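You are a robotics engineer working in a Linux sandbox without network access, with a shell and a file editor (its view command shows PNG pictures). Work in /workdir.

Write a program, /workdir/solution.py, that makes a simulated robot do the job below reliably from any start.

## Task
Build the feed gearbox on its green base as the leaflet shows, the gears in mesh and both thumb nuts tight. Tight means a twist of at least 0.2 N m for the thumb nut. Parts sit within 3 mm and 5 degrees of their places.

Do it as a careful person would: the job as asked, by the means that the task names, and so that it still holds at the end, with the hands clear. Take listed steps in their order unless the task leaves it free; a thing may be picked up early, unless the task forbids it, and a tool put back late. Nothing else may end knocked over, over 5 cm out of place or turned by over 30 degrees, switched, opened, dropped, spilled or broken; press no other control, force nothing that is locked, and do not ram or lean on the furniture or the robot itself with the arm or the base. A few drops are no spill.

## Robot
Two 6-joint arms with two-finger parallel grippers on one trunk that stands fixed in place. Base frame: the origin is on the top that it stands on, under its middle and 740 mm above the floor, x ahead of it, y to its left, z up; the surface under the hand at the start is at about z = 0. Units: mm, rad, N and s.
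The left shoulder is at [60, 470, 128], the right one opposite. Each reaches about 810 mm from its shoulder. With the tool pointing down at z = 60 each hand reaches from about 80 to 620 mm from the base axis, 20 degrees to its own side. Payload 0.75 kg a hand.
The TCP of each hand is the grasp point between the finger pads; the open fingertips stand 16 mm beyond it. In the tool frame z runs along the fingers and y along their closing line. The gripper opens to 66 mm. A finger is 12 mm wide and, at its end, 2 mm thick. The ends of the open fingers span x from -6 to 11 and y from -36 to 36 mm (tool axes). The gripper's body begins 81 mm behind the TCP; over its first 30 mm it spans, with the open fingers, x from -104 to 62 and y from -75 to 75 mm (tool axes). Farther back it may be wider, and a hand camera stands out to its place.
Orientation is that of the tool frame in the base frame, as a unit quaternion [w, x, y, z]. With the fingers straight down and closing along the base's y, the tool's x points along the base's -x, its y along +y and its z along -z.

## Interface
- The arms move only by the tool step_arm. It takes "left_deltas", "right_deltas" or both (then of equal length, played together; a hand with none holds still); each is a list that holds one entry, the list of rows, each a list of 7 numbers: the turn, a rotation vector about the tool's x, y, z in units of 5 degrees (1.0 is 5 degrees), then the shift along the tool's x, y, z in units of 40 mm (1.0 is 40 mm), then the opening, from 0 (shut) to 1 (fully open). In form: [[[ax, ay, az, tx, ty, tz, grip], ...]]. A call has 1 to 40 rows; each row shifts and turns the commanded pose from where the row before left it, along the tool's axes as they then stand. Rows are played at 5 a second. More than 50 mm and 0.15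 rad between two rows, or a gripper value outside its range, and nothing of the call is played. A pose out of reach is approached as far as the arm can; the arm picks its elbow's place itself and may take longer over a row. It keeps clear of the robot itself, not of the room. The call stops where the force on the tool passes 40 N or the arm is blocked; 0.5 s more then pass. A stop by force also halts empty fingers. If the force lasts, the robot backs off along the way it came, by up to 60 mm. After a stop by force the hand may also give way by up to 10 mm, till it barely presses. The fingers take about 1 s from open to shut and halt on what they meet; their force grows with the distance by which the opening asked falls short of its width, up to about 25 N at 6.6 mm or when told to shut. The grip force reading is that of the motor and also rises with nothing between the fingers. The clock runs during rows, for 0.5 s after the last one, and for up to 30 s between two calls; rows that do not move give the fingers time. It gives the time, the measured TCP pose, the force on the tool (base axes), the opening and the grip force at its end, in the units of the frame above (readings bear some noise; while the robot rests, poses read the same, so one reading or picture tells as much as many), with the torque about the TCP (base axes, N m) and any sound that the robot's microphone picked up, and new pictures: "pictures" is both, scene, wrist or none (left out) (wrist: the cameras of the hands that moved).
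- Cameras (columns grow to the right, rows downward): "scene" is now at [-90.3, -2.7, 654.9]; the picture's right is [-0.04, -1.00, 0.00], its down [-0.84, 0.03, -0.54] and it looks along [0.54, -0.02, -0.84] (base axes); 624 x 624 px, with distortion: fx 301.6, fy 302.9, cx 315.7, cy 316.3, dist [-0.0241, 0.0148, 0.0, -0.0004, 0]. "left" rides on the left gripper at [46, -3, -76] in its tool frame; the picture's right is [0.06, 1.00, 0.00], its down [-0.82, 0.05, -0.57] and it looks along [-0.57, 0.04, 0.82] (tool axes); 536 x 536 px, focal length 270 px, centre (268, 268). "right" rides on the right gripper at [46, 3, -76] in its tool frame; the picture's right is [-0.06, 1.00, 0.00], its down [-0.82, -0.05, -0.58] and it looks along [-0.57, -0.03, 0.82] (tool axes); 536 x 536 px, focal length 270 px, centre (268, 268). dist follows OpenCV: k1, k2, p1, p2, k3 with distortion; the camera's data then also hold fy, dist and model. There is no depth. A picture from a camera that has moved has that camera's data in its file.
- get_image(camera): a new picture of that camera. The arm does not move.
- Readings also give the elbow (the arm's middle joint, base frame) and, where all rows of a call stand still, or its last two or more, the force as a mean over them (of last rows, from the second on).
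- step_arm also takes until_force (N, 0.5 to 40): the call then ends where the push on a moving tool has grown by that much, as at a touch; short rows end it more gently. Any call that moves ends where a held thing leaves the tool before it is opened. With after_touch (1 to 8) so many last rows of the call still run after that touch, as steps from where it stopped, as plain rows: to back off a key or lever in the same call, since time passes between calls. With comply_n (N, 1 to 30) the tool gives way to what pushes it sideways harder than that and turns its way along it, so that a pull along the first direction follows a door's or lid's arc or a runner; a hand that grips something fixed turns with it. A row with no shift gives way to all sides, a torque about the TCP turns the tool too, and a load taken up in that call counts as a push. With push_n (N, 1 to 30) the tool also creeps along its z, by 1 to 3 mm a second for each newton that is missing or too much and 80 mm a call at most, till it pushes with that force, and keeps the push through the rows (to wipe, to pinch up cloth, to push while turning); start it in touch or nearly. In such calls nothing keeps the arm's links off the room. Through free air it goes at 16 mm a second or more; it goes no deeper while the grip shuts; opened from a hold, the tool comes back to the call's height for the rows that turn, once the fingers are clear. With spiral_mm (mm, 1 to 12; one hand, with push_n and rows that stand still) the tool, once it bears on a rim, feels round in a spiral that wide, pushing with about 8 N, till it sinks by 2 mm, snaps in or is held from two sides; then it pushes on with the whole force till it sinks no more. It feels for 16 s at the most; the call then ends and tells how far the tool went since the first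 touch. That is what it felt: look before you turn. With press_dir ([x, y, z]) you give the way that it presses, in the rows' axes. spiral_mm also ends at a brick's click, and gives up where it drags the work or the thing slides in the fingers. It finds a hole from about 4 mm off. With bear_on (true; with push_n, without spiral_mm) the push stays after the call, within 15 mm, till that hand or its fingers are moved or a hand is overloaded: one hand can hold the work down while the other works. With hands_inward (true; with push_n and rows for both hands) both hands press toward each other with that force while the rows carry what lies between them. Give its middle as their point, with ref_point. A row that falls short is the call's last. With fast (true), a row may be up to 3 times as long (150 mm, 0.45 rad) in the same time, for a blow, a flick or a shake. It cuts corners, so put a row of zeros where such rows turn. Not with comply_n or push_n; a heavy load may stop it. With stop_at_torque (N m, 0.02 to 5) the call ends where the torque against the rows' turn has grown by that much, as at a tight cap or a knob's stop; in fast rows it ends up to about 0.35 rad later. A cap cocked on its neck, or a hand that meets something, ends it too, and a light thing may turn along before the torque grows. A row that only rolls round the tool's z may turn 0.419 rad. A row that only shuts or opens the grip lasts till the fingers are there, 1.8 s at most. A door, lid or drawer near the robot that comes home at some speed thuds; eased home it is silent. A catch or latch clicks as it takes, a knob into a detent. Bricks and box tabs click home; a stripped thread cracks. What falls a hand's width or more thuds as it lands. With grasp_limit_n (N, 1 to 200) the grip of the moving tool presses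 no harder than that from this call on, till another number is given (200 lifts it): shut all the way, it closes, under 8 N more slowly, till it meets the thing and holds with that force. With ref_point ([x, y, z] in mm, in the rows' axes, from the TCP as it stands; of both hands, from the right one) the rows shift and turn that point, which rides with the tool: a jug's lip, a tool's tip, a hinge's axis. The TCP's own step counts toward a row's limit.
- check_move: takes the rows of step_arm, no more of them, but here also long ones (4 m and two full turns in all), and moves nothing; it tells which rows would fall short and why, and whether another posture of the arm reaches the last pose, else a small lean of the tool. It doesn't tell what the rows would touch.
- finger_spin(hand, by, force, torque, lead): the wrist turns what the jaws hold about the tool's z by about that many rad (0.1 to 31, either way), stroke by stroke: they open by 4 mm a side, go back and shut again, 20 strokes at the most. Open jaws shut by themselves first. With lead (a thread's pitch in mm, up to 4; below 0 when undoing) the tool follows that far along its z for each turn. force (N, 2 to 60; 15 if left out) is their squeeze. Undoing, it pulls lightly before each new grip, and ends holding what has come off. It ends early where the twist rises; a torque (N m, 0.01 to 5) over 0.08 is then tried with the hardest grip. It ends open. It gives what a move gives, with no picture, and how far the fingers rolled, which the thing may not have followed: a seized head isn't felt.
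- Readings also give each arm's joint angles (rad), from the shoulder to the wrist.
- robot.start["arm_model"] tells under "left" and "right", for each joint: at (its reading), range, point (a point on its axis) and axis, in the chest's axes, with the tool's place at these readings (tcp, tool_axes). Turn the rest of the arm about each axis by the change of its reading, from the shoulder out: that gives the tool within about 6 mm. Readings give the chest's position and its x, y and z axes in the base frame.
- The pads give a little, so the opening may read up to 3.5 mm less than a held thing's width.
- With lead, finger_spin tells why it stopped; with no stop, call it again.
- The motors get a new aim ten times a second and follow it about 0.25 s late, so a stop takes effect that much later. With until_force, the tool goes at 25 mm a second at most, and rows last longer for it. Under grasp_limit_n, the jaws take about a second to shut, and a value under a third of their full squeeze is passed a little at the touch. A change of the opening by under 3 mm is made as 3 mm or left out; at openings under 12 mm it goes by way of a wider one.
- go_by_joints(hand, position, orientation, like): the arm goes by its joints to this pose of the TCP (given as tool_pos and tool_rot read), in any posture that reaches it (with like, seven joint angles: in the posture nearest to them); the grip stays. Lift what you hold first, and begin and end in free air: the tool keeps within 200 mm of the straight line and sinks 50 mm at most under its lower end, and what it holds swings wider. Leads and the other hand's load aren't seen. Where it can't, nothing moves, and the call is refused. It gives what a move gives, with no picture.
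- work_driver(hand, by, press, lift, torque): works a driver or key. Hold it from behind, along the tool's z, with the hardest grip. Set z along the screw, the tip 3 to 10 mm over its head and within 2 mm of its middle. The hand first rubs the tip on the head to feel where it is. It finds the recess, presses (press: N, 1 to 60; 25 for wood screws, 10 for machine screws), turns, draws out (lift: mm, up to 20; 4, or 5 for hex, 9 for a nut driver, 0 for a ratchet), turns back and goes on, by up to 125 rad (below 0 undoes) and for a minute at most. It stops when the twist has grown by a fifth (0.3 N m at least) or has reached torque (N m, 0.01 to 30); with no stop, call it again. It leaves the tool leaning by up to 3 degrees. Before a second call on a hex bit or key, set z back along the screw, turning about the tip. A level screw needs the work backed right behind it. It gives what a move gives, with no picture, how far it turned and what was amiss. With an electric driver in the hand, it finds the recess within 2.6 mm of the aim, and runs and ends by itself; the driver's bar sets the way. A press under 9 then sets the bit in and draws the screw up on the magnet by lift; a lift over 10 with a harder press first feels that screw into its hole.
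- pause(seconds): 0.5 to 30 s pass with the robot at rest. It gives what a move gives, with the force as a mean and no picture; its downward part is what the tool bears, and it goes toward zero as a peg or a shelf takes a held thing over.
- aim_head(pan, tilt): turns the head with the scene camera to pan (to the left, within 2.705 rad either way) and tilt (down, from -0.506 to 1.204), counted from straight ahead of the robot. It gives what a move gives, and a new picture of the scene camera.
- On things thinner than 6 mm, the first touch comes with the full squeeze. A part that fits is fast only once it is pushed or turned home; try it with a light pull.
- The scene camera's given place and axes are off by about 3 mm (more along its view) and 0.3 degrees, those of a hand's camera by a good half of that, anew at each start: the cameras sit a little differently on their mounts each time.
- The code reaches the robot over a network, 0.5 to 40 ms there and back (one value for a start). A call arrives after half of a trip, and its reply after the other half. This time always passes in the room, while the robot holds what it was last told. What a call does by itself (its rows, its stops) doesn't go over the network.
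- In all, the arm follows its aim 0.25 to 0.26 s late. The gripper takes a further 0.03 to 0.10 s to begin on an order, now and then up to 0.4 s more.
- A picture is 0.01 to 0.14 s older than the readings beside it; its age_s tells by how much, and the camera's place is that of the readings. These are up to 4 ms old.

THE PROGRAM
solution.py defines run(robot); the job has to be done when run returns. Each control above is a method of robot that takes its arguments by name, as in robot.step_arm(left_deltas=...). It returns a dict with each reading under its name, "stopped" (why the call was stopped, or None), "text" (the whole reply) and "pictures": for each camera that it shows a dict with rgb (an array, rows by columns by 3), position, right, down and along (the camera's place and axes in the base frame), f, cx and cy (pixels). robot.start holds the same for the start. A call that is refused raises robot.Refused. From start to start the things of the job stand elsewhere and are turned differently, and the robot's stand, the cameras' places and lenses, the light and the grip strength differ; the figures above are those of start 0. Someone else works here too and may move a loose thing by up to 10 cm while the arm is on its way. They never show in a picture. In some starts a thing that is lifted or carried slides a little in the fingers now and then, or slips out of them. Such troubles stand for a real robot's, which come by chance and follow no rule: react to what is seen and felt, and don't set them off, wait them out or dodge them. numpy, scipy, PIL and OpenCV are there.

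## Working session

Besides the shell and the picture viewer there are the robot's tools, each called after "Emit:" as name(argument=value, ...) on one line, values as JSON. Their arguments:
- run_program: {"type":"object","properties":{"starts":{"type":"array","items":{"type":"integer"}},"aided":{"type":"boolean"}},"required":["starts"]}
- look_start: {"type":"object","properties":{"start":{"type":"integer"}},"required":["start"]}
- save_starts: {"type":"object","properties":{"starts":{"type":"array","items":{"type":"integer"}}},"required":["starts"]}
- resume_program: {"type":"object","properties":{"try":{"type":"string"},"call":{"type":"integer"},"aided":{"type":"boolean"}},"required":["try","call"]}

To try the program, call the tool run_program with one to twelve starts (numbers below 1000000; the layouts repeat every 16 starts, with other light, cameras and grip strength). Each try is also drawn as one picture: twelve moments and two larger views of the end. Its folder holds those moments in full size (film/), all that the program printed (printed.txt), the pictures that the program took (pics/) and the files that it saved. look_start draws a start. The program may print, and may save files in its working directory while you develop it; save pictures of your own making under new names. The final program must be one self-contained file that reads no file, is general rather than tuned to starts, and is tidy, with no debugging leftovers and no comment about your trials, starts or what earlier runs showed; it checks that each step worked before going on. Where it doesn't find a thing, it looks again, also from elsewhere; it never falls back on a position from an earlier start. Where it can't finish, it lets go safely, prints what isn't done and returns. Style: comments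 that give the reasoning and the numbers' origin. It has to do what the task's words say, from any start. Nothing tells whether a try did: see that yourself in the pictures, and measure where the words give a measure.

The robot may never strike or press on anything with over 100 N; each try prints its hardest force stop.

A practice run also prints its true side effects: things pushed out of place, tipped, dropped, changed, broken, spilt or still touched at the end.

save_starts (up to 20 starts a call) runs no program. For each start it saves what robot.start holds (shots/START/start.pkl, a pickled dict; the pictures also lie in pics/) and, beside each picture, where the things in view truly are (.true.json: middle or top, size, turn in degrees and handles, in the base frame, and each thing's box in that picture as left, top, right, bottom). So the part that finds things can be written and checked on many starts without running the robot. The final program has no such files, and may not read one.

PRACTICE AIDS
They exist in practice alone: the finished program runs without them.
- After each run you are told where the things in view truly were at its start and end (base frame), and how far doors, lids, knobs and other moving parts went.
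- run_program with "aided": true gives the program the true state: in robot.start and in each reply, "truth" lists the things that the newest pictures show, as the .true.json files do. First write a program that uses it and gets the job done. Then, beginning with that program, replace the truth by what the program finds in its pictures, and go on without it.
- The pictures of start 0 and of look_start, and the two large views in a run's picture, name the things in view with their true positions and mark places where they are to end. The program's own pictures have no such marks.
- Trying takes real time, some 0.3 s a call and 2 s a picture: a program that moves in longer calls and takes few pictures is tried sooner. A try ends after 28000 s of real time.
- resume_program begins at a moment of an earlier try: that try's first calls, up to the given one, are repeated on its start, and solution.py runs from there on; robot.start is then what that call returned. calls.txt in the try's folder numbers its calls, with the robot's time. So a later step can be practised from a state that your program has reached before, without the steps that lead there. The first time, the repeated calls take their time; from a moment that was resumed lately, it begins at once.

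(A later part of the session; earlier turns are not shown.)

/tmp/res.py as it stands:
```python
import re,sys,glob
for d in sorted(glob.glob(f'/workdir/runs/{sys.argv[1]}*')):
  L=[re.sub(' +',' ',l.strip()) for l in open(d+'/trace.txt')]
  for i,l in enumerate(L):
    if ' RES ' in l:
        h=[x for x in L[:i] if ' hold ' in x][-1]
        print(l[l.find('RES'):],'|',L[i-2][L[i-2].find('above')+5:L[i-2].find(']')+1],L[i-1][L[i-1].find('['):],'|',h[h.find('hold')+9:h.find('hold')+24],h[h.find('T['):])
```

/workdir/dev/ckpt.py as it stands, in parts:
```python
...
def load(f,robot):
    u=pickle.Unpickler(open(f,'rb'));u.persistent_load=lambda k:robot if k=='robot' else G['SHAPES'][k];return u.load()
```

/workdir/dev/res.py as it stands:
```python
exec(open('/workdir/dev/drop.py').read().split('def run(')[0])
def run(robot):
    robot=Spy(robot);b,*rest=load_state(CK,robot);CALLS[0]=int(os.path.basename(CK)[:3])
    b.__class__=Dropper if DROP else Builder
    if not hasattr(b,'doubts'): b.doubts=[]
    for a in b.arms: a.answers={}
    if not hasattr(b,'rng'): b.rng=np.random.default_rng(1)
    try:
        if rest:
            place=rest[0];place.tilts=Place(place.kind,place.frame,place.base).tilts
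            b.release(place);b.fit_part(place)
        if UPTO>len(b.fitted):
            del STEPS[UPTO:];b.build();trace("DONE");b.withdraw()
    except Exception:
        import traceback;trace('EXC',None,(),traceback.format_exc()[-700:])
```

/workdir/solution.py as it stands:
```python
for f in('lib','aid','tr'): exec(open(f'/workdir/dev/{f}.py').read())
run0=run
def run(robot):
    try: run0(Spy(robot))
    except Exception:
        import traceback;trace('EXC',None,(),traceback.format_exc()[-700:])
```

```bash
cd /workdir; cat src/pa_build.py
```

```text
# ======================================================================================
# Building: the leaflet's steps.
# ======================================================================================

SHAFT_TOP, PLATE_TOP = 74.0, POST_TOP + 10
# Each part in the leaflet's order, with its place along the base (x runs to the right of one
# who reads the label), the height of its underside, and that of the rim or tip that it meets first.
STEPS = ([("shaft", x, SHAFT_TOP - 68, BASE_TOP) for x in (0, -HOLE_PITCH, HOLE_PITCH)]
         + [("double gear", 0, BASE_TOP, SHAFT_TOP), ("pinion", -HOLE_PITCH, BASE_TOP, SHAFT_TOP),
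            ("collar", HOLE_PITCH, BASE_TOP, SHAFT_TOP), ("output gear", HOLE_PITCH, BASE_TOP + 14, SHAFT_TOP),
            ("plate", 0, POST_TOP, SHAFT_TOP)]
         + [("bush", x, POST_TOP, SHAFT_TOP) for x in (0, -HOLE_PITCH, HOLE_PITCH)]
         + [("nut", x, PLATE_TOP, STUD_TOP) for x in (-POST_PITCH, POST_PITCH)])
MESHING = ("pinion", "output gear")
# Heights over its seat at which a part meets a second edge: teeth, the studs or the plate's holes.
LEDGES = {"pinion": 12, "output gear": 12, "plate": STUD_TOP - POST_TOP - 3, "bush": 10}
SEATED = 3.5    # the pictures put a part that is on its seat 0 to 2 mm above it
THREAD = 1.25 / (2 * np.pi)     # mm a radian, M8
FLAT = np.pi / 8                # the nut's knurled rim has 16 flats
# Twists on the nut in N m, beyond what the wrist reads while the nut runs free: three times the
# reading's noise, what the job asks, and what the hand aims for unless its pads slip first.
# The wrist's own drag is less at rest than in motion, so such a twist errs on the low side.
BEARING, TIGHT, VERY_TIGHT = 0.08, 0.2, 0.29


class Builder(Handler):
    def fetch(self, place):
        """Brings a hand to hold a part for this place, and returns its arm."""
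        stuck = []
        # Where the survey shows none, the head looks from other angles, then the spots at which a
        # hand camera saw nothing get a second look, and last the hands search the whole table.
        remedies = [lambda: self.survey(0.35), lambda: self.survey(-0.35), self.survey_afresh, lambda: self.search(place.kind)]
        for _ in range(20):
            self.survey()
            suspects, self.suspects = self.suspects, []
            if suspects and place.kind != "plate" and self.hunt(place.kind, suspects):
                continue
            parts = self.candidates(place, stuck)
            while remedies and not parts and not stuck:
                remedies.pop(0)()
                parts = self.candidates(place, stuck)
            trace("survey", None, (), [(t.kind, t.pose[:2, 3].astype(int).tolist()) for t in parts])
            if not parts:
                self.nudge(first_of(stuck, "it was not found"))
                stuck = []
                continue
            part = parts[0]
            part.become(place.kind, part.pose, part.kinds)
            # If no one grip suits both ends of the way, the part goes by way of a spot on the table.
            goals = itertools.chain([place], [] if part.tumbled else self.free_spots(part, place))
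            goal = next((goal for goal in goals if self.plan(part, goal)), None)
            if goal:
                arm = self.pick_up(part, goal)
                if arm and part.tumbled:
                    self.stand_up(arm)
                elif arm and goal is not place:
                    self.set_aside(arm, goal)
                elif arm:
                    return arm
            else:
                # It takes two looks that agree before the hand may push at a thing.
                seen, middle, view = part in self.identified, part.middle, self.view_of(part.middle)
                found = self.examine(view, part, 30) if view else self.dismiss(part)
                if found and seen and np.linalg.norm(part.middle - middle) < 5:
                    stuck.append(part)
        raise Trouble("it could not be picked up")

    def candidates(self, place, stuck):
        """The loose things that may be the part for this place: the surest first, then the nearest."""
        return sorted((thing for thing in self.things(*self.fitted, *stuck) if place.kind in thing.kinds),
                      key=lambda thing: (thing.kinds.index(place.kind), len(thing.kinds), thing not in self.identified,
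                                         np.linalg.norm(thing.pose[:3, 3] - place.pose[:3, 3])))

    # ---------------------------------------------------------------- measuring at the base

    def register(self, arm, held=()):
        """Measures the held part, the base and what stands on it in one picture, so that what is
        left of the arm's errors drops out between them."""
        view, tip, held = arm.look(), carry(arm.tool, TIP), list(held)
        if arm.part:
            self.check_hold(arm, view)
            held = [(arm.part.shape, arm.tool @ arm.hold)]
        others = held + self.near(tip, self.base)
        level = upright(self.base.pose[:3, 3] * [1, 1, 0], yaw_of(self.base.pose))
        found = view.fit(self.base.shape, self.base.pose, spread([2, 2, 1.2], [0.3, 0.3, 0.6]), others, level, tip,
                         (6, 4, 3, 2, 1.5, 1.5))
        if found.score < 0.6:
            pushed = view.locate(self.base.shape, spun(level, np.arange(-9, 10, 3) * DEG), spread([10, 10, 1.2], [0.3, 0.3, 3]), 25, others)
            found = pushed if pushed.score > found.score + 0.1 else found
        change = change_between(self.base.pose, found.pose, tip) * [1, 1, 1, 57, 57, 57]   # trace
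        if found.score < 0.45:
            trace("register", view, [(self.base.shape, found.pose, others)], "FAILED", found.score, found.count, change)
            raise Trouble("the base is not where it was")
        self.move(self.base, found.pose)
        for part in self.fitted:
            if part.kind in ("shaft", "double gear", "plate"):
                seen = self.measure_fitted(view, part, held)
                if seen.score > 0.55 and seen.count > 40:
                    self.note_fitted(part, seen.pose)
        trace("register", view, [(t.shape, t.pose, held + self.near(t.pose[:3, 3], t)) for t in [self.base] + self.fitted], found.score, found.count, change)
        return view

    def note_fitted(self, part, seen):
        """A part on its seat is at a known height and level, whatever the picture says; only a shaft leans."""
        position = [*seen[:2, 3], part.place.pose[2, 3]]
        part.pose = pose(position, seen[:3, :3] if part.kind == "shaft" else turned_like(part.place.pose, seen)[:3, :3])
        if part not in self.fitted:
            self.fitted.append(part)
            self.suspects = []

    def measure_fitted(self, view, part, held=(), height=0.0):
        """A part at its place or so far above it. A shaft can lean by 2 degrees in its hole."""
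        others = list(held) + self.near(part.pose[:3, 3], part)
        expected = shifted(turned_like(part.place.pose, part.pose), height * UP)
        if part.kind == "shaft":
            return view.fit(part.shape, expected, spread([0.2, 0.2, 1], [1.2, 1.2, 0.01]), others, None,
                            carry(expected, 8 * UP), (6, 4, 3, 2, 1.5))
        if part.shape.teeth:
            return sight(view, part.kind, expected, spread([0.7, 0.7, 1], [0.7, 0.7, 10]), 1, others)
        return view.fit(part.shape, expected, spread([0.7, 0.7, 1], 0.5), others, reaches=(5, 3, 2, 1.5, 1.5))

    def yaws_at(self, arm, place):
        """The yaws that the held part may have at its place: for a nut, that at the start of a
        stroke; for a wheel, those at which its teeth fall into the gaps of the double gear's."""
        if place.kind == "nut":
            return [yaw_of(inverse(place.pose) @ self.stroke_range(arm, place)[0] @ arm.hold)]
        if place.kind not in MESHING:
            return yaws_for(place.kind)
        teeth = SHAPES[place.kind].teeth
        double = next(part for part in self.fitted if part.kind == "double gear")
        yaw = yaw_of(inverse(self.base.pose) @ double.pose)
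        # Count in pitches from the line between the shafts to a tooth, on both wheels in the
        # same sense: in mesh the two counts add up to one half.
        if place.kind == "pinion":
            other, towards = (yaw + np.pi / 26 - np.pi) * 26 / (2 * np.pi), 0
        else:
            other, towards = yaw * 14 / (2 * np.pi), np.pi - np.pi / 26
        return towards + (0.5 - other + np.arange(teeth)) * 2 * np.pi / teeth

    def tool_for(self, arm, place, yaw, height):
        """The tool pose that has the held part so far above its place. On a shaft it follows the shaft's lean."""
        goal = place.pose @ upright(height * UP, yaw)
        for shaft in self.fitted:
            if shaft.kind == "shaft" and place.kind != "plate" and shaft.place.frame[0, 3] == place.frame[0, 3] and height > 14:
                goal[:2, 3] = carry(shaft.pose, min(goal[2, 3] - shaft.pose[2, 3], 68) * UP)[:2]
        return goal @ inverse(arm.hold)

    def offset(self, arm, place):
        """Where the held part is, seen from its place."""
        return (inverse(place.pose) @ arm.tool @ arm.hold)[:3, 3]

    # ---------------------------------------------------------------- fitting

    def approach(self, arm, place, yaws):
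        """Brings the part to 3 mm over its entry, looking twice on the way. Returns its yaw."""
        yaw = self.bring(arm, place, yaws)
        self.register(arm)
        arm.come_down(self.tool_for(arm, place, yaw, place.depth + 11), (0,), arm.hold[:3, 3], 3, pictures="wrist")
        self.register(arm)
        arm.come_down(self.tool_for(arm, place, yaw, place.depth + 3), (3, 0), arm.hold[:3, 3], 0.8)
        arm.settle()
        trace_pose("above", self, arm, place)
        return yaw

    def sink(self, arm, place, yaw, height, radius=0.0, rock=0.0, **options):
        """Aims the part at a height, and returns where it gets to. The arm yields 2 mm to the
        newton, so a rim stops it gently. A chamfer catches it from 1.5 mm off; to catch it from
        farther, it circles on the way with this radius, and a wheel rocks by this angle. The
        last rows run straight, so that the part is not left pressed to one side."""
        top = (inverse(place.pose) @ arm.true_tool(arm.aim) @ arm.hold)[2, 3]
        rows = 38 if radius else int(abs(top - height) / 2.5) + 1
        tools = []
        for share in np.arange(1, rows + 1) / rows:
            swell = np.clip(8 * min(share, 0.88 - share), 0, 1)
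            tool = self.tool_for(arm, place, yaw + swell * rock * np.sin(7 * np.pi * share), top + share * (height - top))
            tools.append(shifted(tool, swell * radius * heading(10 * np.pi * share)))
        arm.follow(arm.angles_for(tools, arm.aim)[0], rest=2, touching=True, **options)
        trace_pose(f"sink {height:.0f} r{radius}", self, arm, place)
        return self.offset(arm, place)[2]

    def pass_edge(self, arm, place, yaw, edge, radius, rock=0.0):
        """Feels the part past an edge at this height, and tells whether it has got past."""
        height = self.sink(arm, place, yaw, edge - 8, radius, rock)
        # Friction in the joints can hold the arm back by some mm, which a firmer push tells from a rim.
        if edge - 4 < height < edge - 0.5:
            height = self.sink(arm, place, yaw, edge - 13)
        return height < edge - 4

    def enter(self, arm, place):
        """Starts the part on its shaft or stud, or in its hole."""
        for radius in (1.6, 2.2, 2.8, 2.0):
            yaw = self.approach(arm, place, self.yaws_at(arm, place))
            if place.kind == "nut":
                # A nut stays on the tip until it is turned, so the picture has to tell.
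                self.sink(arm, place, yaw, place.depth - 7, radius - 0.6, pictures="wrist")
                self.register(arm)
                trace_pose("nut on", self, arm, place)
                if np.hypot(*self.offset(arm, place)[:2]) < 2:
                    return
            elif self.pass_edge(arm, place, yaw, place.depth, radius):
                return
            trace("MISSED")
            self.sink(arm, place, yaw, place.depth + 15)
        raise Trouble(f"the {place.kind} did not enter")

    def seat(self, arm, place):
        """Takes a part that has entered down to its seat, or as far as it will go."""
        turned = yaw_of(inverse(place.pose) @ arm.tool @ arm.hold)
        yaw = min(self.yaws_at(arm, place), key=lambda other: abs(wrap(other - turned)))
        ledge = LEDGES.get(place.kind)
        if ledge and self.offset(arm, place)[2] > ledge - 4:
            pitch = 2 * np.pi / arm.part.shape.teeth if place.kind in MESHING else 0.0
            for radius, rock in [(1.0, 0.15), (1.5, 0.7), (2.5, 0.7)]:
                self.sink(arm, place, yaw, ledge + 2)
                if self.pass_edge(arm, place, yaw, ledge, radius, rock * pitch):
                    break
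                trace("LEDGE")
            else:
                return
        while self.offset(arm, place)[2] > 14:
            aim = max(self.offset(arm, place)[2] - 15, 4)
            if self.sink(arm, place, yaw, aim) > aim + 6 and self.sink(arm, place, yaw, aim, 1.5) > aim + 6:
                trace("JAMMED")
                return
        if self.sink(arm, place, yaw, -4) > SEATED:
            trace("HIGH")
            self.sink(arm, place, yaw, -6, 1.3)

    def find_at(self, arm, place, left):
        """The part that the hand camera sees at the place or above it, or None. `left` is the
        part that the fingers have just let go of there, if any."""
        part = left or Thing(place.kind, place.pose)
        part.place = place
        if np.linalg.norm((arm.tool - place.pose)[:2, 3]) > 60:
            arm.opening = open_gap(part.kind, 7)
            self.travel(arm, shifted(self.grip_at(arm, part), (place.depth + 30) * UP), pictures="wrist")
        view = self.register(arm, [(part.shape, part.pose)] if left else [])
        heights = {0, LEDGES.get(place.kind, 6), np.clip((part.pose - place.pose)[2, 3], 0, place.depth)}
        # The edges of an empty place can agree by up to 0.55; a higher reading has to fit clearly better.
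        tries = [(0.1 * (height > 0), self.measure_fitted(view, part, height=height)) for height in heights]
        seen = best_after_margins(tries)
        trace("released", None, (), seen.score, seen.count, (inverse(place.pose) @ seen.pose)[:3, 3], truly(part.kind, seen.pose))
        part.pose = seen.pose
        return part if seen.score > (0.35 if left else 0.6) else None

    def grip_at(self, arm, part):
        """A tool pose that grips a part at its place or above it."""
        if part.kind == "nut":
            return shifted(self.stroke_range(arm, part.place)[0], (part.pose - part.place.pose)[:3, 3])
        plan = self.plan(part, part.place, [arm])
        if not plan:
            raise Trouble(f"the hand has no room to take the {part.kind} again")
        return plan[2]

    def take_again(self, arm, part):
        """Grips a part that has stopped short of its seat."""
        trace("AGAIN")
        tool = self.grip_at(arm, part)
        arm.grip(open_gap(part.kind, 5))
        self.travel(arm, shifted(tool, LOOK_HEIGHT * UP))
        arm.follow(arm.line(shifted(tool, 24 * UP), 10))
        with self.trying(tool):
            self.close_on(arm, part, tool)
        arm.settle()

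    # ---------------------------------------------------------------- the nuts

    def stroke_range(self, arm, place):
        """Tool poses at the nut, 0.1 rad apart in the sense that tightens, through the longest
        stretch in which the wrist can roll and the hand has room."""
        middle = place.pose @ grip_pose("nut", 0, 0)
        rolled = arm.angles_for(middle)[0] @ arm.roll
        tools = np.array([middle @ upright([0, 0, 0], angle - rolled) for angle in np.arange(-2.4, 2.41, 0.1)])
        free = room_for_hand(self.things(), tools, open_gap("nut", 5)) > 2
        stretches, count = ndimage.label(free)
        if count == 0:
            raise Trouble("the hand has no room to turn the nut")
        return tools[stretches == np.bincount(stretches)[1:].argmax() + 1]

    def turn_nut(self, arm, angle, step, **options):
        count = max(round(angle / step), 1)
        tools = [shifted(arm.tool @ upright([0, 0, 0], angle * share), -THREAD * angle * share * UP)
                 for share in np.arange(1, count + 1) / count]
        arm.follow(arm.angles_for(tools, arm.angles + np.outer(np.arange(1, count + 1) / count, angle * arm.roll))[0], **options)
        return arm.reply[arm.side + "_wrist_torque"][2]

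    def tighten(self, arm, drag):
        """Adds twist in small steps, and returns the most that the nut has had. Pads that slip
        ride up on the knurls and walk off the nut, so it ends at the first signs of that."""
        start, twists, gaps = arm.tool[:3, 3], [0.0], [arm.gap]
        for step in range(14):
            twists.append(self.turn_nut(arm, 0.035, 0.035, rest=2) - drag)
            gaps.append(arm.gap)
            trace("twist", None, (), twists[-1], arm.tool[:3, 3], arm.gap)
            most = np.convolve(twists, [0.5, 0.5], "valid").max()      # of two readings, against their noise
            # Pads that have closed on the knurls' crests give no twist until they have slid off them.
            running_free = step >= 4 and most < BEARING and arm.gap > gaps[-4] - 0.15
            slipping = arm.gap > min(gaps) + 0.55 or np.linalg.norm(arm.tool[:3, 3] - start) > 1.5
            if most > VERY_TIGHT or running_free or slipping:
                break
        return most

    def screw_on(self, arm, place):
        """Turns the nut down stroke by stroke, looking at it before each new grip, until it is tight."""
        tools = self.stroke_range(arm, place)
        # The last 0.5 rad of the range are kept for tightening; a call has room for 3.9 rad.
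        stroke = np.clip(0.1 * (len(tools) - 6), 0.3, 3.9)
        height, drags, twists, limit = min(self.offset(arm, place)[2], place.depth - 1), [0.1], [], 0.05
        nut, arm.part = arm.part, None
        nut.place, nut.pose = place, arm.tool @ arm.hold
        trace_state("nut", self, arm, place, nut)
        # The thread takes about 40 rad. Once the nut bears, it is only turned in small steps.
        for _ in range(int(60 / stroke) + 6):
            gripped, bears = arm.tool[:3, 3], bool(twists)
            if not bears:
                # Slowly, as a stop takes 0.25 s to act, and 0.2 rad past the seat the pads would slip.
                drag = self.turn_nut(arm, stroke, 0.1, stop_at_torque=limit)
                trace("stroke", None, (), limit, drag, arm.tool[:3, 3] - gripped, arm.gap, bool(arm.reply["stopped"]))
                bears = arm.reply["stopped"] or drag > np.median(drags) + BEARING
                drags += [] if bears else [abs(drag)]
            self.check_nut_grip(arm, gripped)
            twist = self.tighten(arm, np.median(drags)) if bears else 0.0
            if bears and twist < BEARING:
                limit = min(limit + 0.03, 0.11)     # it was only a rough spot in the thread
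            # A nut that bears can't turn to suit the pads, so they come back by a whole number of flats.
            askew = yaw_of(inverse(tools[0]) @ arm.tool) % FLAT if twist > BEARING else 0.0
            start = pose(arm.tool[:3, 3], (tools[0] @ upright([0, 0, 0], askew))[:3, :3])
            arm.grip(open_gap("nut", 5))
            back = arm.angles_for(start)[0] - arm.angles
            arm.follow(arm.angles + np.linspace(0, 1, int(np.abs(back).max() / 0.14) + 6)[1:, None] * back, pictures="wrist")
            seen = self.measure_fitted(self.register(arm), nut, height=max(height - THREAD * stroke, 0))
            height = (inverse(place.pose) @ seen.pose)[2, 3]
            trace("nut seen", None, (), seen.score, (inverse(place.pose) @ seen.pose)[:3, 3], twist, truly("nut", seen.pose))
            if seen.score < 0.4:
                raise Trouble("it can't be made out on its stud")
            nut.pose = seen.pose
            # A nut that binds at the top of its thread gives twist as well, but it is seen
            # about 7 mm over the plate, and a seated one at most 2 mm.
            twists = twists + [twist] if twist > BEARING and height < 4 else []
            if twists and (twist > TIGHT or len(twists) == 3):
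                if twist <= TIGHT:
                    self.doubts.append(f"one nut took only {max(twists):.2f} N m before the pads slipped")
                self.note_fitted(nut, nut.pose)
                return arm.lift(45)
            start[:3, 3] = carry(nut.pose, GRIPS["nut"][1] * UP) - start[:3, :3] @ pinch_point("nut")
            arm.come_down(start, (), pinch_point("nut"), 0.8)
            arm.grip(0)
            self.check_nut_grip(arm, start[:3, 3])
        raise Trouble("it did not become tight")

    def check_nut_grip(self, arm, gripped):
        """Fingers that have left the nut's middle would push the loose base about by the nut."""
        if arm.gap < GRIPS["nut"][0] - 2 or np.linalg.norm(arm.tool[:2, 3] - gripped[:2]) > 6:
            raise Trouble("the fingers have come off it")

    # ---------------------------------------------------------------- the whole job

    def release(self, place):
        """Opens the hands and raises them clear. A part that has entered is let go where it is,
        and returned: drawn off again, it could bind and bring its shaft along. Any other is kept."""
        left = None
        for arm in self.arms:
            if arm.part:
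                offset = self.offset(arm, place)
                if np.hypot(*offset[:2]) < 6 and offset[2] < place.depth - 3:
                    left, arm.part = arm.part, None
                    left.pose = arm.tool @ arm.hold
            if arm.opening == 0 and not arm.part:
                arm.grip(max(arm.gap + 8, open_gap(place.kind, 4)))
                arm.lift(20 if place.kind == "shaft" else 45, pictures="wrist")
            elif arm.tool[2, 3] < 120:
                arm.lift(45)
        return left

    def put_down(self, place):
        """Stands what a hand still holds on the table, so that it can be taken in a fresh grip."""
        for arm in self.arms:
            if arm.part and arm.part.tumbled:
                self.stand_up(arm)
            elif arm.part:
                arm.part.pose = arm.tool @ arm.hold
                spots = (spot for spot in self.free_spots(arm.part, place)
                         if self.best_yaw(arm, spot, yaws_for(spot.kind)) is not None)
                self.set_aside(arm, first_of(spots, f"there is no room to put the {place.kind} down"))

    def fit_part(self, place):
        """Fits a part and checks it. Each round goes on from wherever the one before has left it."""
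        self.place, arm, troubled = place, None, False
        for attempt in range(8):
            try:
                left = self.release(place) if attempt else None
                if troubled:
                    self.survey()
                troubled = False
                self.put_down(place)
                part = arm and self.find_at(arm, place, left)
                if not part:
                    arm = None      # nothing is at the place, even if the next line fails
                    arm = self.fetch(place)
                    self.enter(arm, place)
                elif place.kind != "nut" and (part.pose - place.pose)[2, 3] < SEATED:
                    return self.note_fitted(part, part.pose)
                else:
                    self.take_again(arm, part)
                if place.kind == "nut":
                    return self.screw_on(arm, place)
                self.seat(arm, place)
            except (Trouble, self.robot.Refused) as trouble:
                trace("TROUBLE", None, (), trouble)
                print(f"Trouble with the {place.kind}: {trouble}.")
                troubled = True
                trace_state("trouble", self, place)
        raise Trouble(f"the {place.kind} could not be fitted")

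    def prepare(self):
        """Finds the base, if need be with the head turned, and calibrates both arms on it."""
        for pan in (0, 0.35, -0.35):
            if "base" not in self.large:
                with contextlib.suppress(Trouble):
                    self.survey(pan)
        if "base" not in self.large:
            raise Trouble("the base was not found")
        for arm in self.arms:
            self.calibrate(arm)

    def build(self):
        """Fits what is not fitted yet, in the leaflet's order."""
        for kind, x, z, entry in STEPS[len(self.fitted):]:
            trace_state(f"step{len(self.fitted)}", self)
            self.fit_part(Place(kind, pose([x, 0, z]), self.base, entry - z))

    def withdraw(self):
        """Leaves the hands empty and clear, however far the job has got. A step that fails does
        not keep the next one from being tried."""
        steps = [functools.partial(self.park, arm) for arm in self.arms]
        if self.place and len(self.fitted) < len(STEPS):
            steps = [functools.partial(step, self.place) for step in (self.release, self.put_down)] + steps
        for step in steps:
            try:
                step()
            except (Trouble, self.robot.Refused) as trouble:
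                print(f"While clearing the hands: {trouble}.")


def run(robot):
    builder = Builder(robot)
    try:
        builder.prepare()
        builder.build()
        trace("DONE")
        print(f"The gearbox is built, but {' and '.join(builder.doubts)}." if builder.doubts
              else "The gearbox is built, with both nuts tight.")
    except (Trouble, robot.Refused) as trouble:
        trace("EXC", None, (), trouble)
        missing = ", ".join(kind for kind, *_ in STEPS[len(builder.fitted):])
        print(f"The job is not finished, as {trouble}. Not fitted: {missing}.")
    builder.withdraw()
```

```bash
cd /workdir; cut -c1-220 runs/041_start67/trace.txt | sed -n 200,260p; cat runs/041_start67/printed.txt | tail -20 | cut -c1-300
```

```text
200 c313 sink 30 r2.8 [ 4.34 -1.03 39.37] 1.33 [-2.4  3.8  6.2]
201 c313 MISSED 
202 c314 sink 53 r0.0 [ 2.04 -1.3  51.53] 0.19 [ 1.4 -0.9 -5.5]
203 c315 hold output gear 0.48 0.48  [-1.63 -0.09  0.37 -0.19 -0.18 -0.04] 55.10 T[-1, 0, -1] tilt 0
204 c315 register 0.79 116 [-0.45  0.29 -0.33 -0.18  0.18  0.21]
205 c316 hold output gear 0.48 0.48  [-1.53 -0.04  0.32 -0.07 -0.02 -0.32] 55.10 T[-2, -1, -2] tilt 0
206 c316 register 0.84 88 [ 0.06 -0.26  0.19  0.16 -0.2  -0.13]
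207 c322 above [-0.46 -0.77 40.06] 0.05 [ 5.4 -7.4 -4.9]
208 c323 sink 30 r2.0 [ 0.17 -0.86 31.03] 0.15 [ 1.3 -0.8  0.2]
209 c324 sink 14 r0.0 [ 0.06  0.38 14.99] 0.20 [ 0.5 -2.2  0.2]
210 c325 sink 4 r1.0 [-0.32  0.41  4.65] 0.30 [ 1.3 -0.2 -0.6]
211 c326 sink -4 r0.0 [-0.12  0.4   1.15] 0.28 [-0.8  4.9  5.1]
212 c326 EXC the output gear could not be fitted
Trouble with the pinion: the fingers closed to 29.9 mm, which is not the pinion's width.
Trouble with the pinion: the fingers closed to 22.0 mm, which is not the pinion's width.
Trouble with the pinion: the fingers closed to 27.9 mm, which is not the pinion's width.
Trouble with the pinion: the fingers closed to 30.1 mm, which is not the pinion's width.
Trouble with the pinion: the fingers closed to 31.0 mm, which is not the pinion's width.
Trouble with the output gear: the right arm was stopped in row 2 (right hand): the force on the tool passed its limit at 51 N (the readings are from after the stop); the commanded pose is now the measured one.
Trouble with the output gear: the right arm was stopped in row 2 (right hand): the force on the tool passed its limit at 43 N (the readings are from after the stop); the commanded pose is now the measured one.
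Trouble with the output gear: the right arm was stopped in row 1 (right hand): the force on the tool passed its limit at 42 N (the readings are from after the stop); the commanded pose is now the measured one.
Trouble with the output gear: the right arm was stopped in row 2 (right hand): the force on the tool passed its limit at 46 N (the readings are from after the stop); the commanded pose is now the measured one.
Trouble with the output gear: the right arm was stopped in row 2 (right hand): the force on the tool passed its limit at 44 N (the readings are from after the stop); the commanded pose is now the measured one.
Trouble with the output gear: the right arm was stopped in row 2 (right hand): the force on the tool passed its limit at 41 N (the readings are from after the stop); the commanded pose is now the measured one.
Trouble with the output gear: the right arm was stopped in row 2 (right hand): the force on the tool passed its limit at 41 N (the readings are from after the stop); the commanded pose is now the measured one.
The job is not finished, as the output gear could not be fitted. Not fitted: output gear, plate, bush, bush, bush, nut, nut.
```

```bash
cd /workdir; python3 -c "
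import pickle
d=pickle.load(open('runs/041_start67/short.pkl','rb'))
print(type(d), len(d))
for x in (d if isinstance(d,list) else [d])[:3]:
    print([type(y) for y in x] if isinstance(x,(list,tuple)) else type(x))
    for y in x:
        if isinstance(y,str): print(y[:1500])
"; sed -n 205,216p runs/041_start67/calls.txt | cut -c1-400; cat dev/tr.py | head -80
```

```text
<class 'tuple'> 4
[<class 'str'>, <class 'list'>, <class 'numpy.ndarray'>, <class 'str'>]
right
clock: 490.5
left_tool_pos: [282.2, 471.9, 217.6]
left_tool_rot: [0.0, 0.035, 0.999, -0.009]
left_wrist_force: [0.1, -0.1, 0.2]
left_wrist_torque: [-0.02, -0.02, -0.03]
left_finger_gap: 19.6
left_grip_force: 0.0
left_joint angles: [-0.024, -0.452, 0.0, 2.046, 0.017, 1.55, -0.094]
left_elbow: [-18.1, 467.9, 424.1]
right_tool_pos: [108.6, -233.6, 15.0]
right_tool_rot: [0.014, -0.663, 0.748, -0.006]
right_wrist_force: [-0.8, 0.8, 3.7]
right_wrist_torque: [-0.02, 0.16, 0.0]
right_finger_gap: 65.5
right_grip_force: 0.1
right_joint angles: [1.391, -0.093, 0.0, 2.473, -0.04, 0.747, -0.031]
right_elbow: [66.1, -438.8, 432.0]
right joints allow a turn about the tool's z of: [2.967, -2.967]
chest position: [-0.0, 0.1, 128.2]
chest axes: [[1.0, 0.0, 0.0], [0.0, 1.0, 0.0], [0.0, 0.0, 1.0]]
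head pan, tilt: [0.002, 1.0]
stops so far: 1, the hardest at 51 N
stopped in row 2 (right hand): the force on the tool passed its limit at 51 N (the readings are from after the stop); the commanded pose is now the measured one
205 472.7 s step_arm
206 476.6 s step_arm
207 477.6 s aim_head
208 483.9 s step_arm
209 486.4 s step_arm
210 487.6 s step_arm
211 488.8 s step_arm
212 489.7 s step_arm
213 490.5 s step_arm
214 492.4 s step_arm
215 495.6 s step_arm
216 496.6 s aim_head
# development tracing (stripped from the final build)
_N=[0];LOG=[];_T0=time.time();SAVE=True
def trace(tag,view=None,items=(),*vals):
    _N[0]+=1
    txt=' '.join(f'{v:.2f}' if isinstance(v,(float,np.floating)) else str(v) for v in vals)
    open('trace.txt','a').write(f'{_N[0]:03d} c{CALLS[0]} {tag} {txt}\n')
    if view is not None and SAVE:
        os.makedirs('tr',exist_ok=True)
        cv2.imwrite(f'tr/{_N[0]:03d}.jpg',label(draw(view,items,sc=2),f'{_N[0]} {tag}'),[1,88])
        pickle.dump(dict(tag=tag,picture=view.picture,camera=view.camera,blind=np.packbits(view.blind),items=[(next((k for k,s in SHAPES.items() if s is it[0]),None),it[1]) for it in items],truth=TRUTH[0]),open(f'tr/{_N[0]:03d}.pkl','wb'))
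CALLS=[0];TRUTH=[None]
class Spy:
    def __init__(s,robot): s._r=robot;s.start=robot.start;s.Refused=robot.Refused
    def __getattr__(s,n):
        f=getattr(s._r,n)
        def g(**k):
            r=f(**k);CALLS[0]+=1
            if r.get('truth'): TRUTH[0]=r['truth']
            return r
        return g
def loadtr(f):
    d=pickle.load(open(f,'rb'));v=View(d['picture'],d['camera']);v.blind=np.unpackbits(d['blind'])[:v.blind.size].reshape(v.blind.shape)>0;return v,d
def trace_move(arm,start,path,lead):
    pickle.dump(dict(side=arm.side,call=CALLS[0],start=start,path=np.array(path),lead=lead,slack=arm.slack,end=arm.angles,cmd=arm.solve(arm.command,arm.angles)[0],clock=arm.reply['clock'],force=arm.reply[arm.side+'_wrist_force'],part=arm.part.kind if arm.part else None),open('moves.pkl','ab'))
sys.path.insert(0,'/workdir/dev');import ckpt
def trace_state(tag,*o):
    ckpt.G=globals();os.makedirs('ck',exist_ok=True);ckpt.save(o,f'ck/{CALLS[0]:03d}_{tag}.pkl')
def load_state(f,robot):
    ckpt.G=globals();return ckpt.load(f,robot)
def truly(kind,F):
    if not TRUTH[0]: return ''
    c=carry(F,[0,0,SHAPES[kind].corners()[:,2].max()/2]);L=[t for t in truth_list({'truth':TRUTH[0]}) if KINDS[t['name']]==kind]
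    if not L: return 'T none'
    t=min(L,key=lambda t:np.linalg.norm(t['centre']-c));return f"T{(t['centre']-c).round().astype(int).tolist()} tilt {t['tilt']}"
def trace_pose(tag,b,arm,place):
    F=inverse(place.pose)@arm.tool@arm.hold
    trace(tag,None,(),F[:3,3],lean_of(F)/DEG,np.array(arm.reply[arm.side+'_wrist_force']))
def trace_short(arm,commands,reply,short):
    if short or (reply['stopped'] and 'torque grew' not in reply['stopped']):
        q=arm.solve(np.array(commands),arm.angles)[0]
        trace('SHORT',None,(),arm.side,arm.off_foot(q).round(),q[-1].round(2),arm.angles.round(2),commands[-1][:3,3].round(),reply['text'].split('\n')[0][:260])
        pickle.dump((arm.side,commands,q,reply['text']),open('short.pkl','ab'))
```

View /workdir/runs/041_start67/film.png

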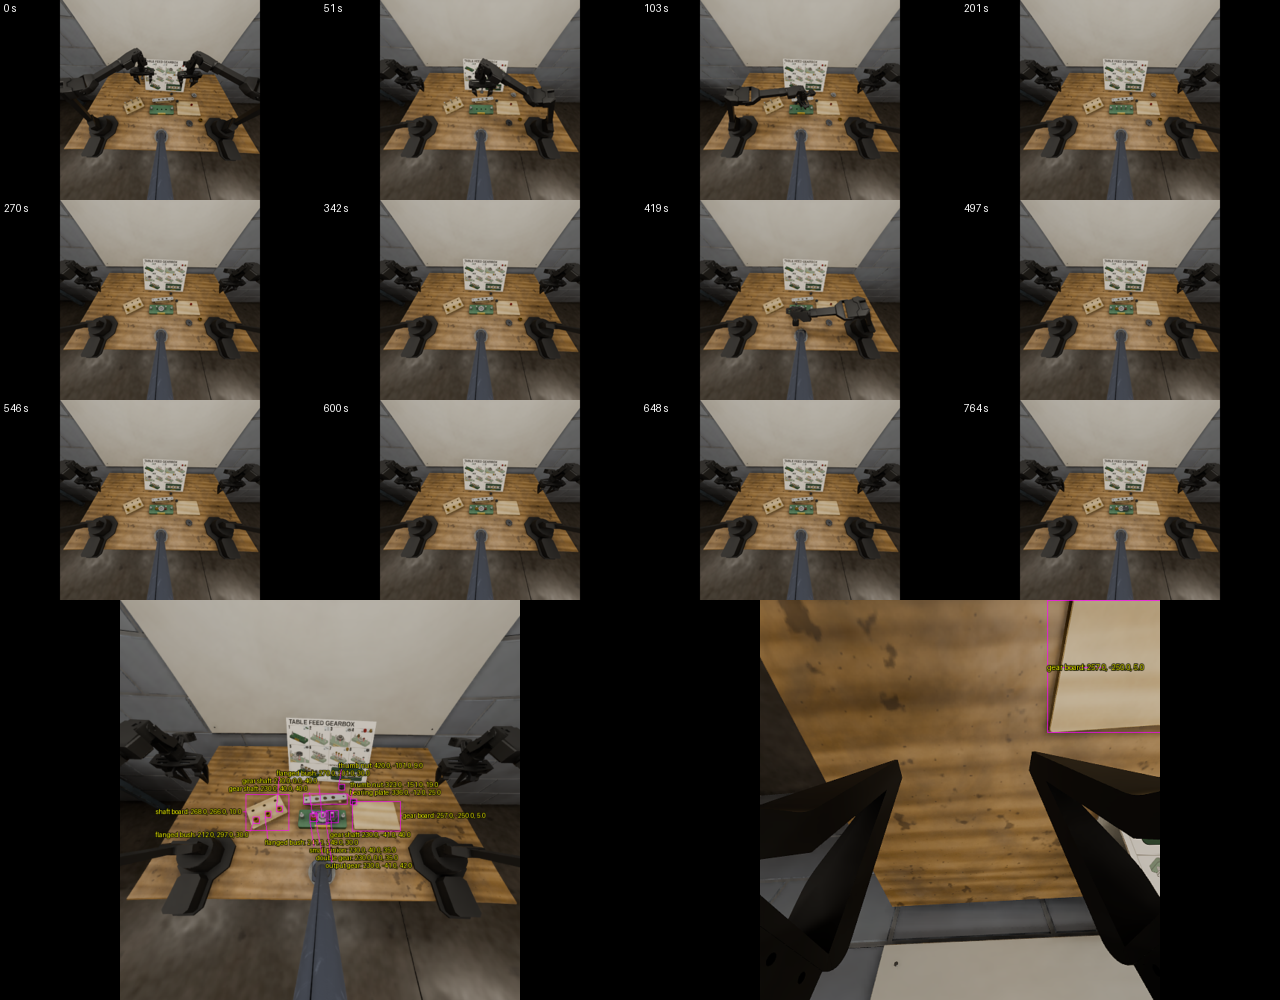

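```bash
cd /workdir; cat /tmp/v1.py; python3 /tmp/v1.py 041_start67:75 041_start67:81 041_start67:141 041_start67:146; cat dev/mkres.sh; ls runs/041_start67/ck
```

```text
for f in('lib','aid','tr'): exec(open(f'/workdir/dev/{f}.py').read())
ims=[]
for a in sys.argv[1:]:
    d,n=a.split(':');v,p=loadtr(f'/workdir/runs/{d}/tr/{int(n):03d}.pkl');k,F=p['items'][0]
    c=Thing(k,F).middle;ims.append(label(draw(v,[(SHAPES[k],F)],c,65,4),a))
sheet(ims,3)
#!/bin/bash
# mkres.sh RUN CKFILE DROP UPTO
(echo "CK='/workdir/runs/$1/ck/$2.pkl';DROP=${3:-0};UPTO=${4:-13}"; cat /workdir/dev/res.py) > /workdir/solution.py
019_step0.pkl
039_step1.pkl
056_step2.pkl
074_step3.pkl
102_step4.pkl
109_trouble.pkl
121_trouble.pkl
134_trouble.pkl
146_trouble.pkl
159_trouble.pkl
182_step5.pkl
205_step6.pkl
213_trouble.pkl
222_trouble.pkl
233_trouble.pkl
242_trouble.pkl
252_trouble.pkl
264_trouble.pkl
276_trouble.pkl
```

```bash
cd /workdir; cat src/p7_bench.py
```

```text
# ======================================================================================
# The bench: both arms, and all that is known about the things on the table.
# ======================================================================================

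class Bench:
    def __init__(self, robot):
        self.robot = robot
        self.arms = [Arm(robot, "left"), Arm(robot, "right")]
        self.robot_parts = [Thing("pole", pose())] + [Thing("foot", pose(arm.shoulder * [1, 1, 0])) for arm in self.arms]
        self.large = {}         # base, leaflet, rack, board, the plate and its rest
        self.loose = []         # small parts that are not built in
        self.fitted = []        # parts on the base
        self.slots = list(SLOTS)    # places in the rack that no hand camera has looked at yet
        self.identified = []    # loose parts that a hand camera has seen
        self.dismissed = []     # spots at which it saw none
        self.suspects = []      # where a part that has fallen may be
        self.fallen = {}        # the kinds of which one has fallen, and where
        self.failed_grips = []
        self.chart = None
        self.place = None       # where the part that is being worked on belongs
        self.doubts = []        # what has been done but could not be confirmed

    @property
    def base(self):
        return self.large["base"]

    def things(self, *without):
        everything = self.robot_parts + list(self.large.values()) + self.loose + self.fitted
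        return [thing for thing in everything if thing not in without]

    def near(self, point, *without):
        """The things about a point that may hide edges, as (shape, pose)."""
        return [(thing.shape, thing.pose) for thing in self.things(*without, *self.robot_parts)
                if np.linalg.norm(thing.pose[:3, 3] - point) < max(140, 60 + thing.size)]

    def nearest_arm(self, point):
        return min(self.arms, key=lambda arm: np.linalg.norm(arm.shoulder - point))

    def travel(self, arm, target, **options):
        """Takes a hand to a true pose. The arms share the middle of the table, so only one is out at a time."""
        self.park(next(other for other in self.arms if other is not arm))
        self.sweep(arm, target, **options)

    def sweep(self, arm, target, **options):
        goal, reached = arm.angles_for(target)
        if not reached:
            raise Trouble(f"the {arm.side} hand can't reach its goal")
        arm.follow(route(arm, self.things(), goal), **options)

    def park(self, arm):
        """Folds the arm ahead of its own foot, clear of the other arm and the head camera's view."""
        berth, here = (pose(arm.shoulder * [1, 1, 0] + 230 * heading(bearing) + 215 * UP, hand_axes(bearing))
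                       for bearing in (0.0, arm.bearing(arm.tool[:3, 3])))
        if np.linalg.norm(arm.tool[:3, 3] - berth[:3, 3]) > 60:
            # Before the first survey nothing is known, so the hand draws in before it swings.
            for target in [berth] if self.large else [here, berth]:
                self.sweep(arm, target)

    # ---------------------------------------------------------------- the survey

    def survey(self, pan=0.0, tilt=1.0):
        """Looks over the whole table and renews what is known about everything not built in."""
        for arm in self.arms:
            self.park(arm)
        chart = Chart(View(self.robot.aim_head(pan=pan, tilt=tilt)["pictures"]["scene"]))
        for thing in self.robot_parts:
            chart.strike(thing)
        for arm in self.arms:
            if arm.lost:
                self.suspect(chart, *arm.lost)
            arm.lost = None
        self.chart = chart
        taken = [part.kind for part in self.fitted + [arm.part for arm in self.arms] if part]
        for kind in ("leaflet", "base", "plate"):
            if kind not in taken:
                self.renew(chart, kind)
            if kind in self.large:
                chart.strike(self.large[kind])
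        if "plate" in self.large and "rest" not in self.large:
            self.large["rest"] = Thing("rest", self.large["plate"].pose @ pose([0, 0, -REST_TOP]))
        bare = chart.free.copy()
        for kind in ("board", "rack"):
            self.renew(chart, kind)
            if kind in self.large:
                chart.strike(self.large[kind])
        chart.free = bare
        rack = self.large.get("rack")
        self.loose = self.identified + [Thing(kind, rack.pose @ pose(place)) for kind, place in self.slots if rack]
        for thing in self.loose + self.fitted:
            chart.strike(thing)
        spotted = [self.interpret(chart, kinds, cell) for kinds, cell in chart.find_small()]
        self.loose += [thing for thing in spotted if not self.was_dismissed(thing.middle)]

    def survey_afresh(self):
        self.dismissed = []
        self.survey()

    def was_dismissed(self, point):
        return any(np.linalg.norm(point - spot) < 12 for spot in self.dismissed)

    def suspect(self, chart, part, point):
        """Lists where a part may have come to rest that slipped out at this point: where it was
        taken from, wherever the table has changed since, and under the point."""
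        changed_spots = [self.interpret(chart, (part.kind,), cell) for cell in chart.changes(self.chart)]
        self.suspects = [part] + [thing for thing in changed_spots if np.linalg.norm(thing.middle - part.middle) > 20
                                  and np.linalg.norm((thing.middle - point)[:2]) < 250][:4]
        self.suspects.append(Thing(part.kind, pose([*point[:2], self.support(point)])))
        self.fallen[part.kind] = point * [1, 1, 0]
        trace("suspects", None, (), [t.pose[:3, 3].astype(int).tolist() for t in self.suspects])

    def renew(self, chart, kind):
        """Keeps a large thing's pose while its edges are still there, else searches for it."""
        known = self.large.get(kind)
        hiding = [(thing.shape, thing.pose) for thing in self.fitted]
        if known:
            check = chart.measure(kind, known.pose, hiding)
            if check.score > 0.6 * known.score:
                if np.linalg.norm((check.pose - known.pose)[:2, 3]) > 6:
                    self.move(known, check.pose)
                return
        rough = chart.find_large(kind)
        if rough is None:
            return
        sighting = chart.measure(kind, rough)
        either = spun(sighting.pose, [0, np.pi])
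        # The base's yellow label and the rack's brass bushes tell which way round they stand.
        marks = {"base": LABEL, "rack": [place for name, place in SLOTS if name == "bush"]}.get(kind)
        if known or marks is None:
            frame = min(either, key=lambda f: abs(wrap(yaw_of(f) - yaw_of(known.pose if known else rough))))
        else:
            frame = max(either, key=lambda f: chart.yellowest(carry(f, marks)))
        if not known:
            self.large[kind] = Thing(kind, frame)
            self.large[kind].score = sighting.score
        elif sighting.score > check.score + 0.1:
            self.move(known, frame)

    def move(self, thing, frame):
        """Notes a thing's new pose. The base is not fixed to the table; what is built on it goes along."""
        change = frame @ inverse(thing.pose)
        for moved in [thing] + self.fitted * (thing.kind == "base"):
            moved.pose = change @ moved.pose
            moved.pose[:3, :3] = square_axes(moved.pose[:3, :3])

    def interpret(self, chart, kinds, cell):
        """The thing that a spot of the chart stands for. No part's visible middle is over 15 mm high."""
        middle = min(SHAPES[kinds[0]].corners()[:, 2].max() * 0.6, 15)
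        level = self.support(chart.raised(cell, middle + 5), 8)
        return Thing(kinds[0], pose(chart.raised(cell, level + middle) - middle * UP), kinds)

    def support(self, point, margin=0.0):
        """The height of what a small part at this point would stand on."""
        for kind, top in [("base", BASE_TOP), ("rack", RACK_TOP), ("rest", REST_TOP), ("board", BOARD_TOP)]:
            if kind in self.large:
                thing = self.large[kind]
                if thing.shape.distance(carry(inverse(thing.pose), [[point[0], point[1], top / 2]]))[0] < margin:
                    return top
        return 0.0

    # ---------------------------------------------------------------- calibration

    def calibrate(self, arm, wanted=6):
        """The readings are off by degrees, mostly through the joints' zeros. Pictures of the
        base from postures as unlike as possible tell those errors; the fingers tell the mount's."""
        centre = carry(self.base.pose, [0, 0, BASE_TOP])
        mounts, taken = [], []
        for _ in range(2 * wanted):
            # The first pictures are taken from afar, where the errors can't make the hand touch.
            far = len(arm.sightings) < 2
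            tools = np.array([aimed(arm, centre, arm.bearing(centre) + yaw * DEG, tilt * DEG, distance)
                              for yaw in range(-120, 121, 15) for tilt in (-15, 0, 15, 30)
                              for distance in ([320, 360] if far else [230, 270])])
            angles, good = within_reach(arm, tools)
            good &= room_for_hand(self.things(), tools, FULL_GAP) > (30 if far else 20)
            # The fingers hide least of the base where it lies across the picture.
            merit = np.abs(tools[:, :3, 1] @ self.base.pose[:3, 0]) * (2 if far else 0.3)
            if taken:
                merit += np.linalg.norm((angles[:, None] - taken) * [1, 2, 2, 1, 1, 0.5], axis=2).min(1)
            choice = np.where(good, merit, -1).argmax()
            if not good[choice]:
                break
            with contextlib.suppress(Trouble):      # a picture from where the hand has got to does as well
                self.travel(arm, tools[choice], pictures="wrist")
            taken.append(angles[choice])
            view = arm.look()
            change, score = arm.check_mount(view)
            mounts += [change] if score > 0.5 else []
            starts = [self.base.pose, Chart(view).find_large("base")]
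            sighting = clearest(view.fit(self.base.shape, upright(start[:3, 3] + lift * UP, self.base_yaw(start)),
                                         spread(40, 8), reaches=(12, 9, 6, 4, 3, 2, 1.5, 1.5))
                                for start in starts if start is not None for lift in (-12, 0, 12))
            trace(f"calibrate {arm.side}", view, [(self.base.shape, sighting.pose)], sighting.score,
                  change_between(self.base.pose, sighting.pose) * [1, 1, 1, 57, 57, 57], change[:3], score)
            if sighting.score > 0.55:
                arm.learn(view, sighting, self.base.pose, spread(0.1, 0.02))
            if len(arm.sightings) == wanted:
                break
        if len(arm.sightings) < 3 or not mounts:
            raise Trouble(f"the {arm.side} hand's camera could not make out the base")
        arm.set_mount(np.median(mounts, 0))
        self.park(arm)

    def base_yaw(self, frame):
        return yaw_of(self.base.pose) + wrap(yaw_of(frame) - yaw_of(self.base.pose), np.pi)


def aimed(arm, point, yaw, tilt, distance):
    """A tool pose whose camera sees the point at this distance, in the strip of its picture
    that the fingers leave free, which lies 12 degrees from the tool's axis."""
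    axes = hand_axes(yaw, tilt)
    return pose(point - axes @ (arm.mount[:3, 3] + distance * np.array([-np.sin(0.21), 0, np.cos(0.21)])), axes)
```

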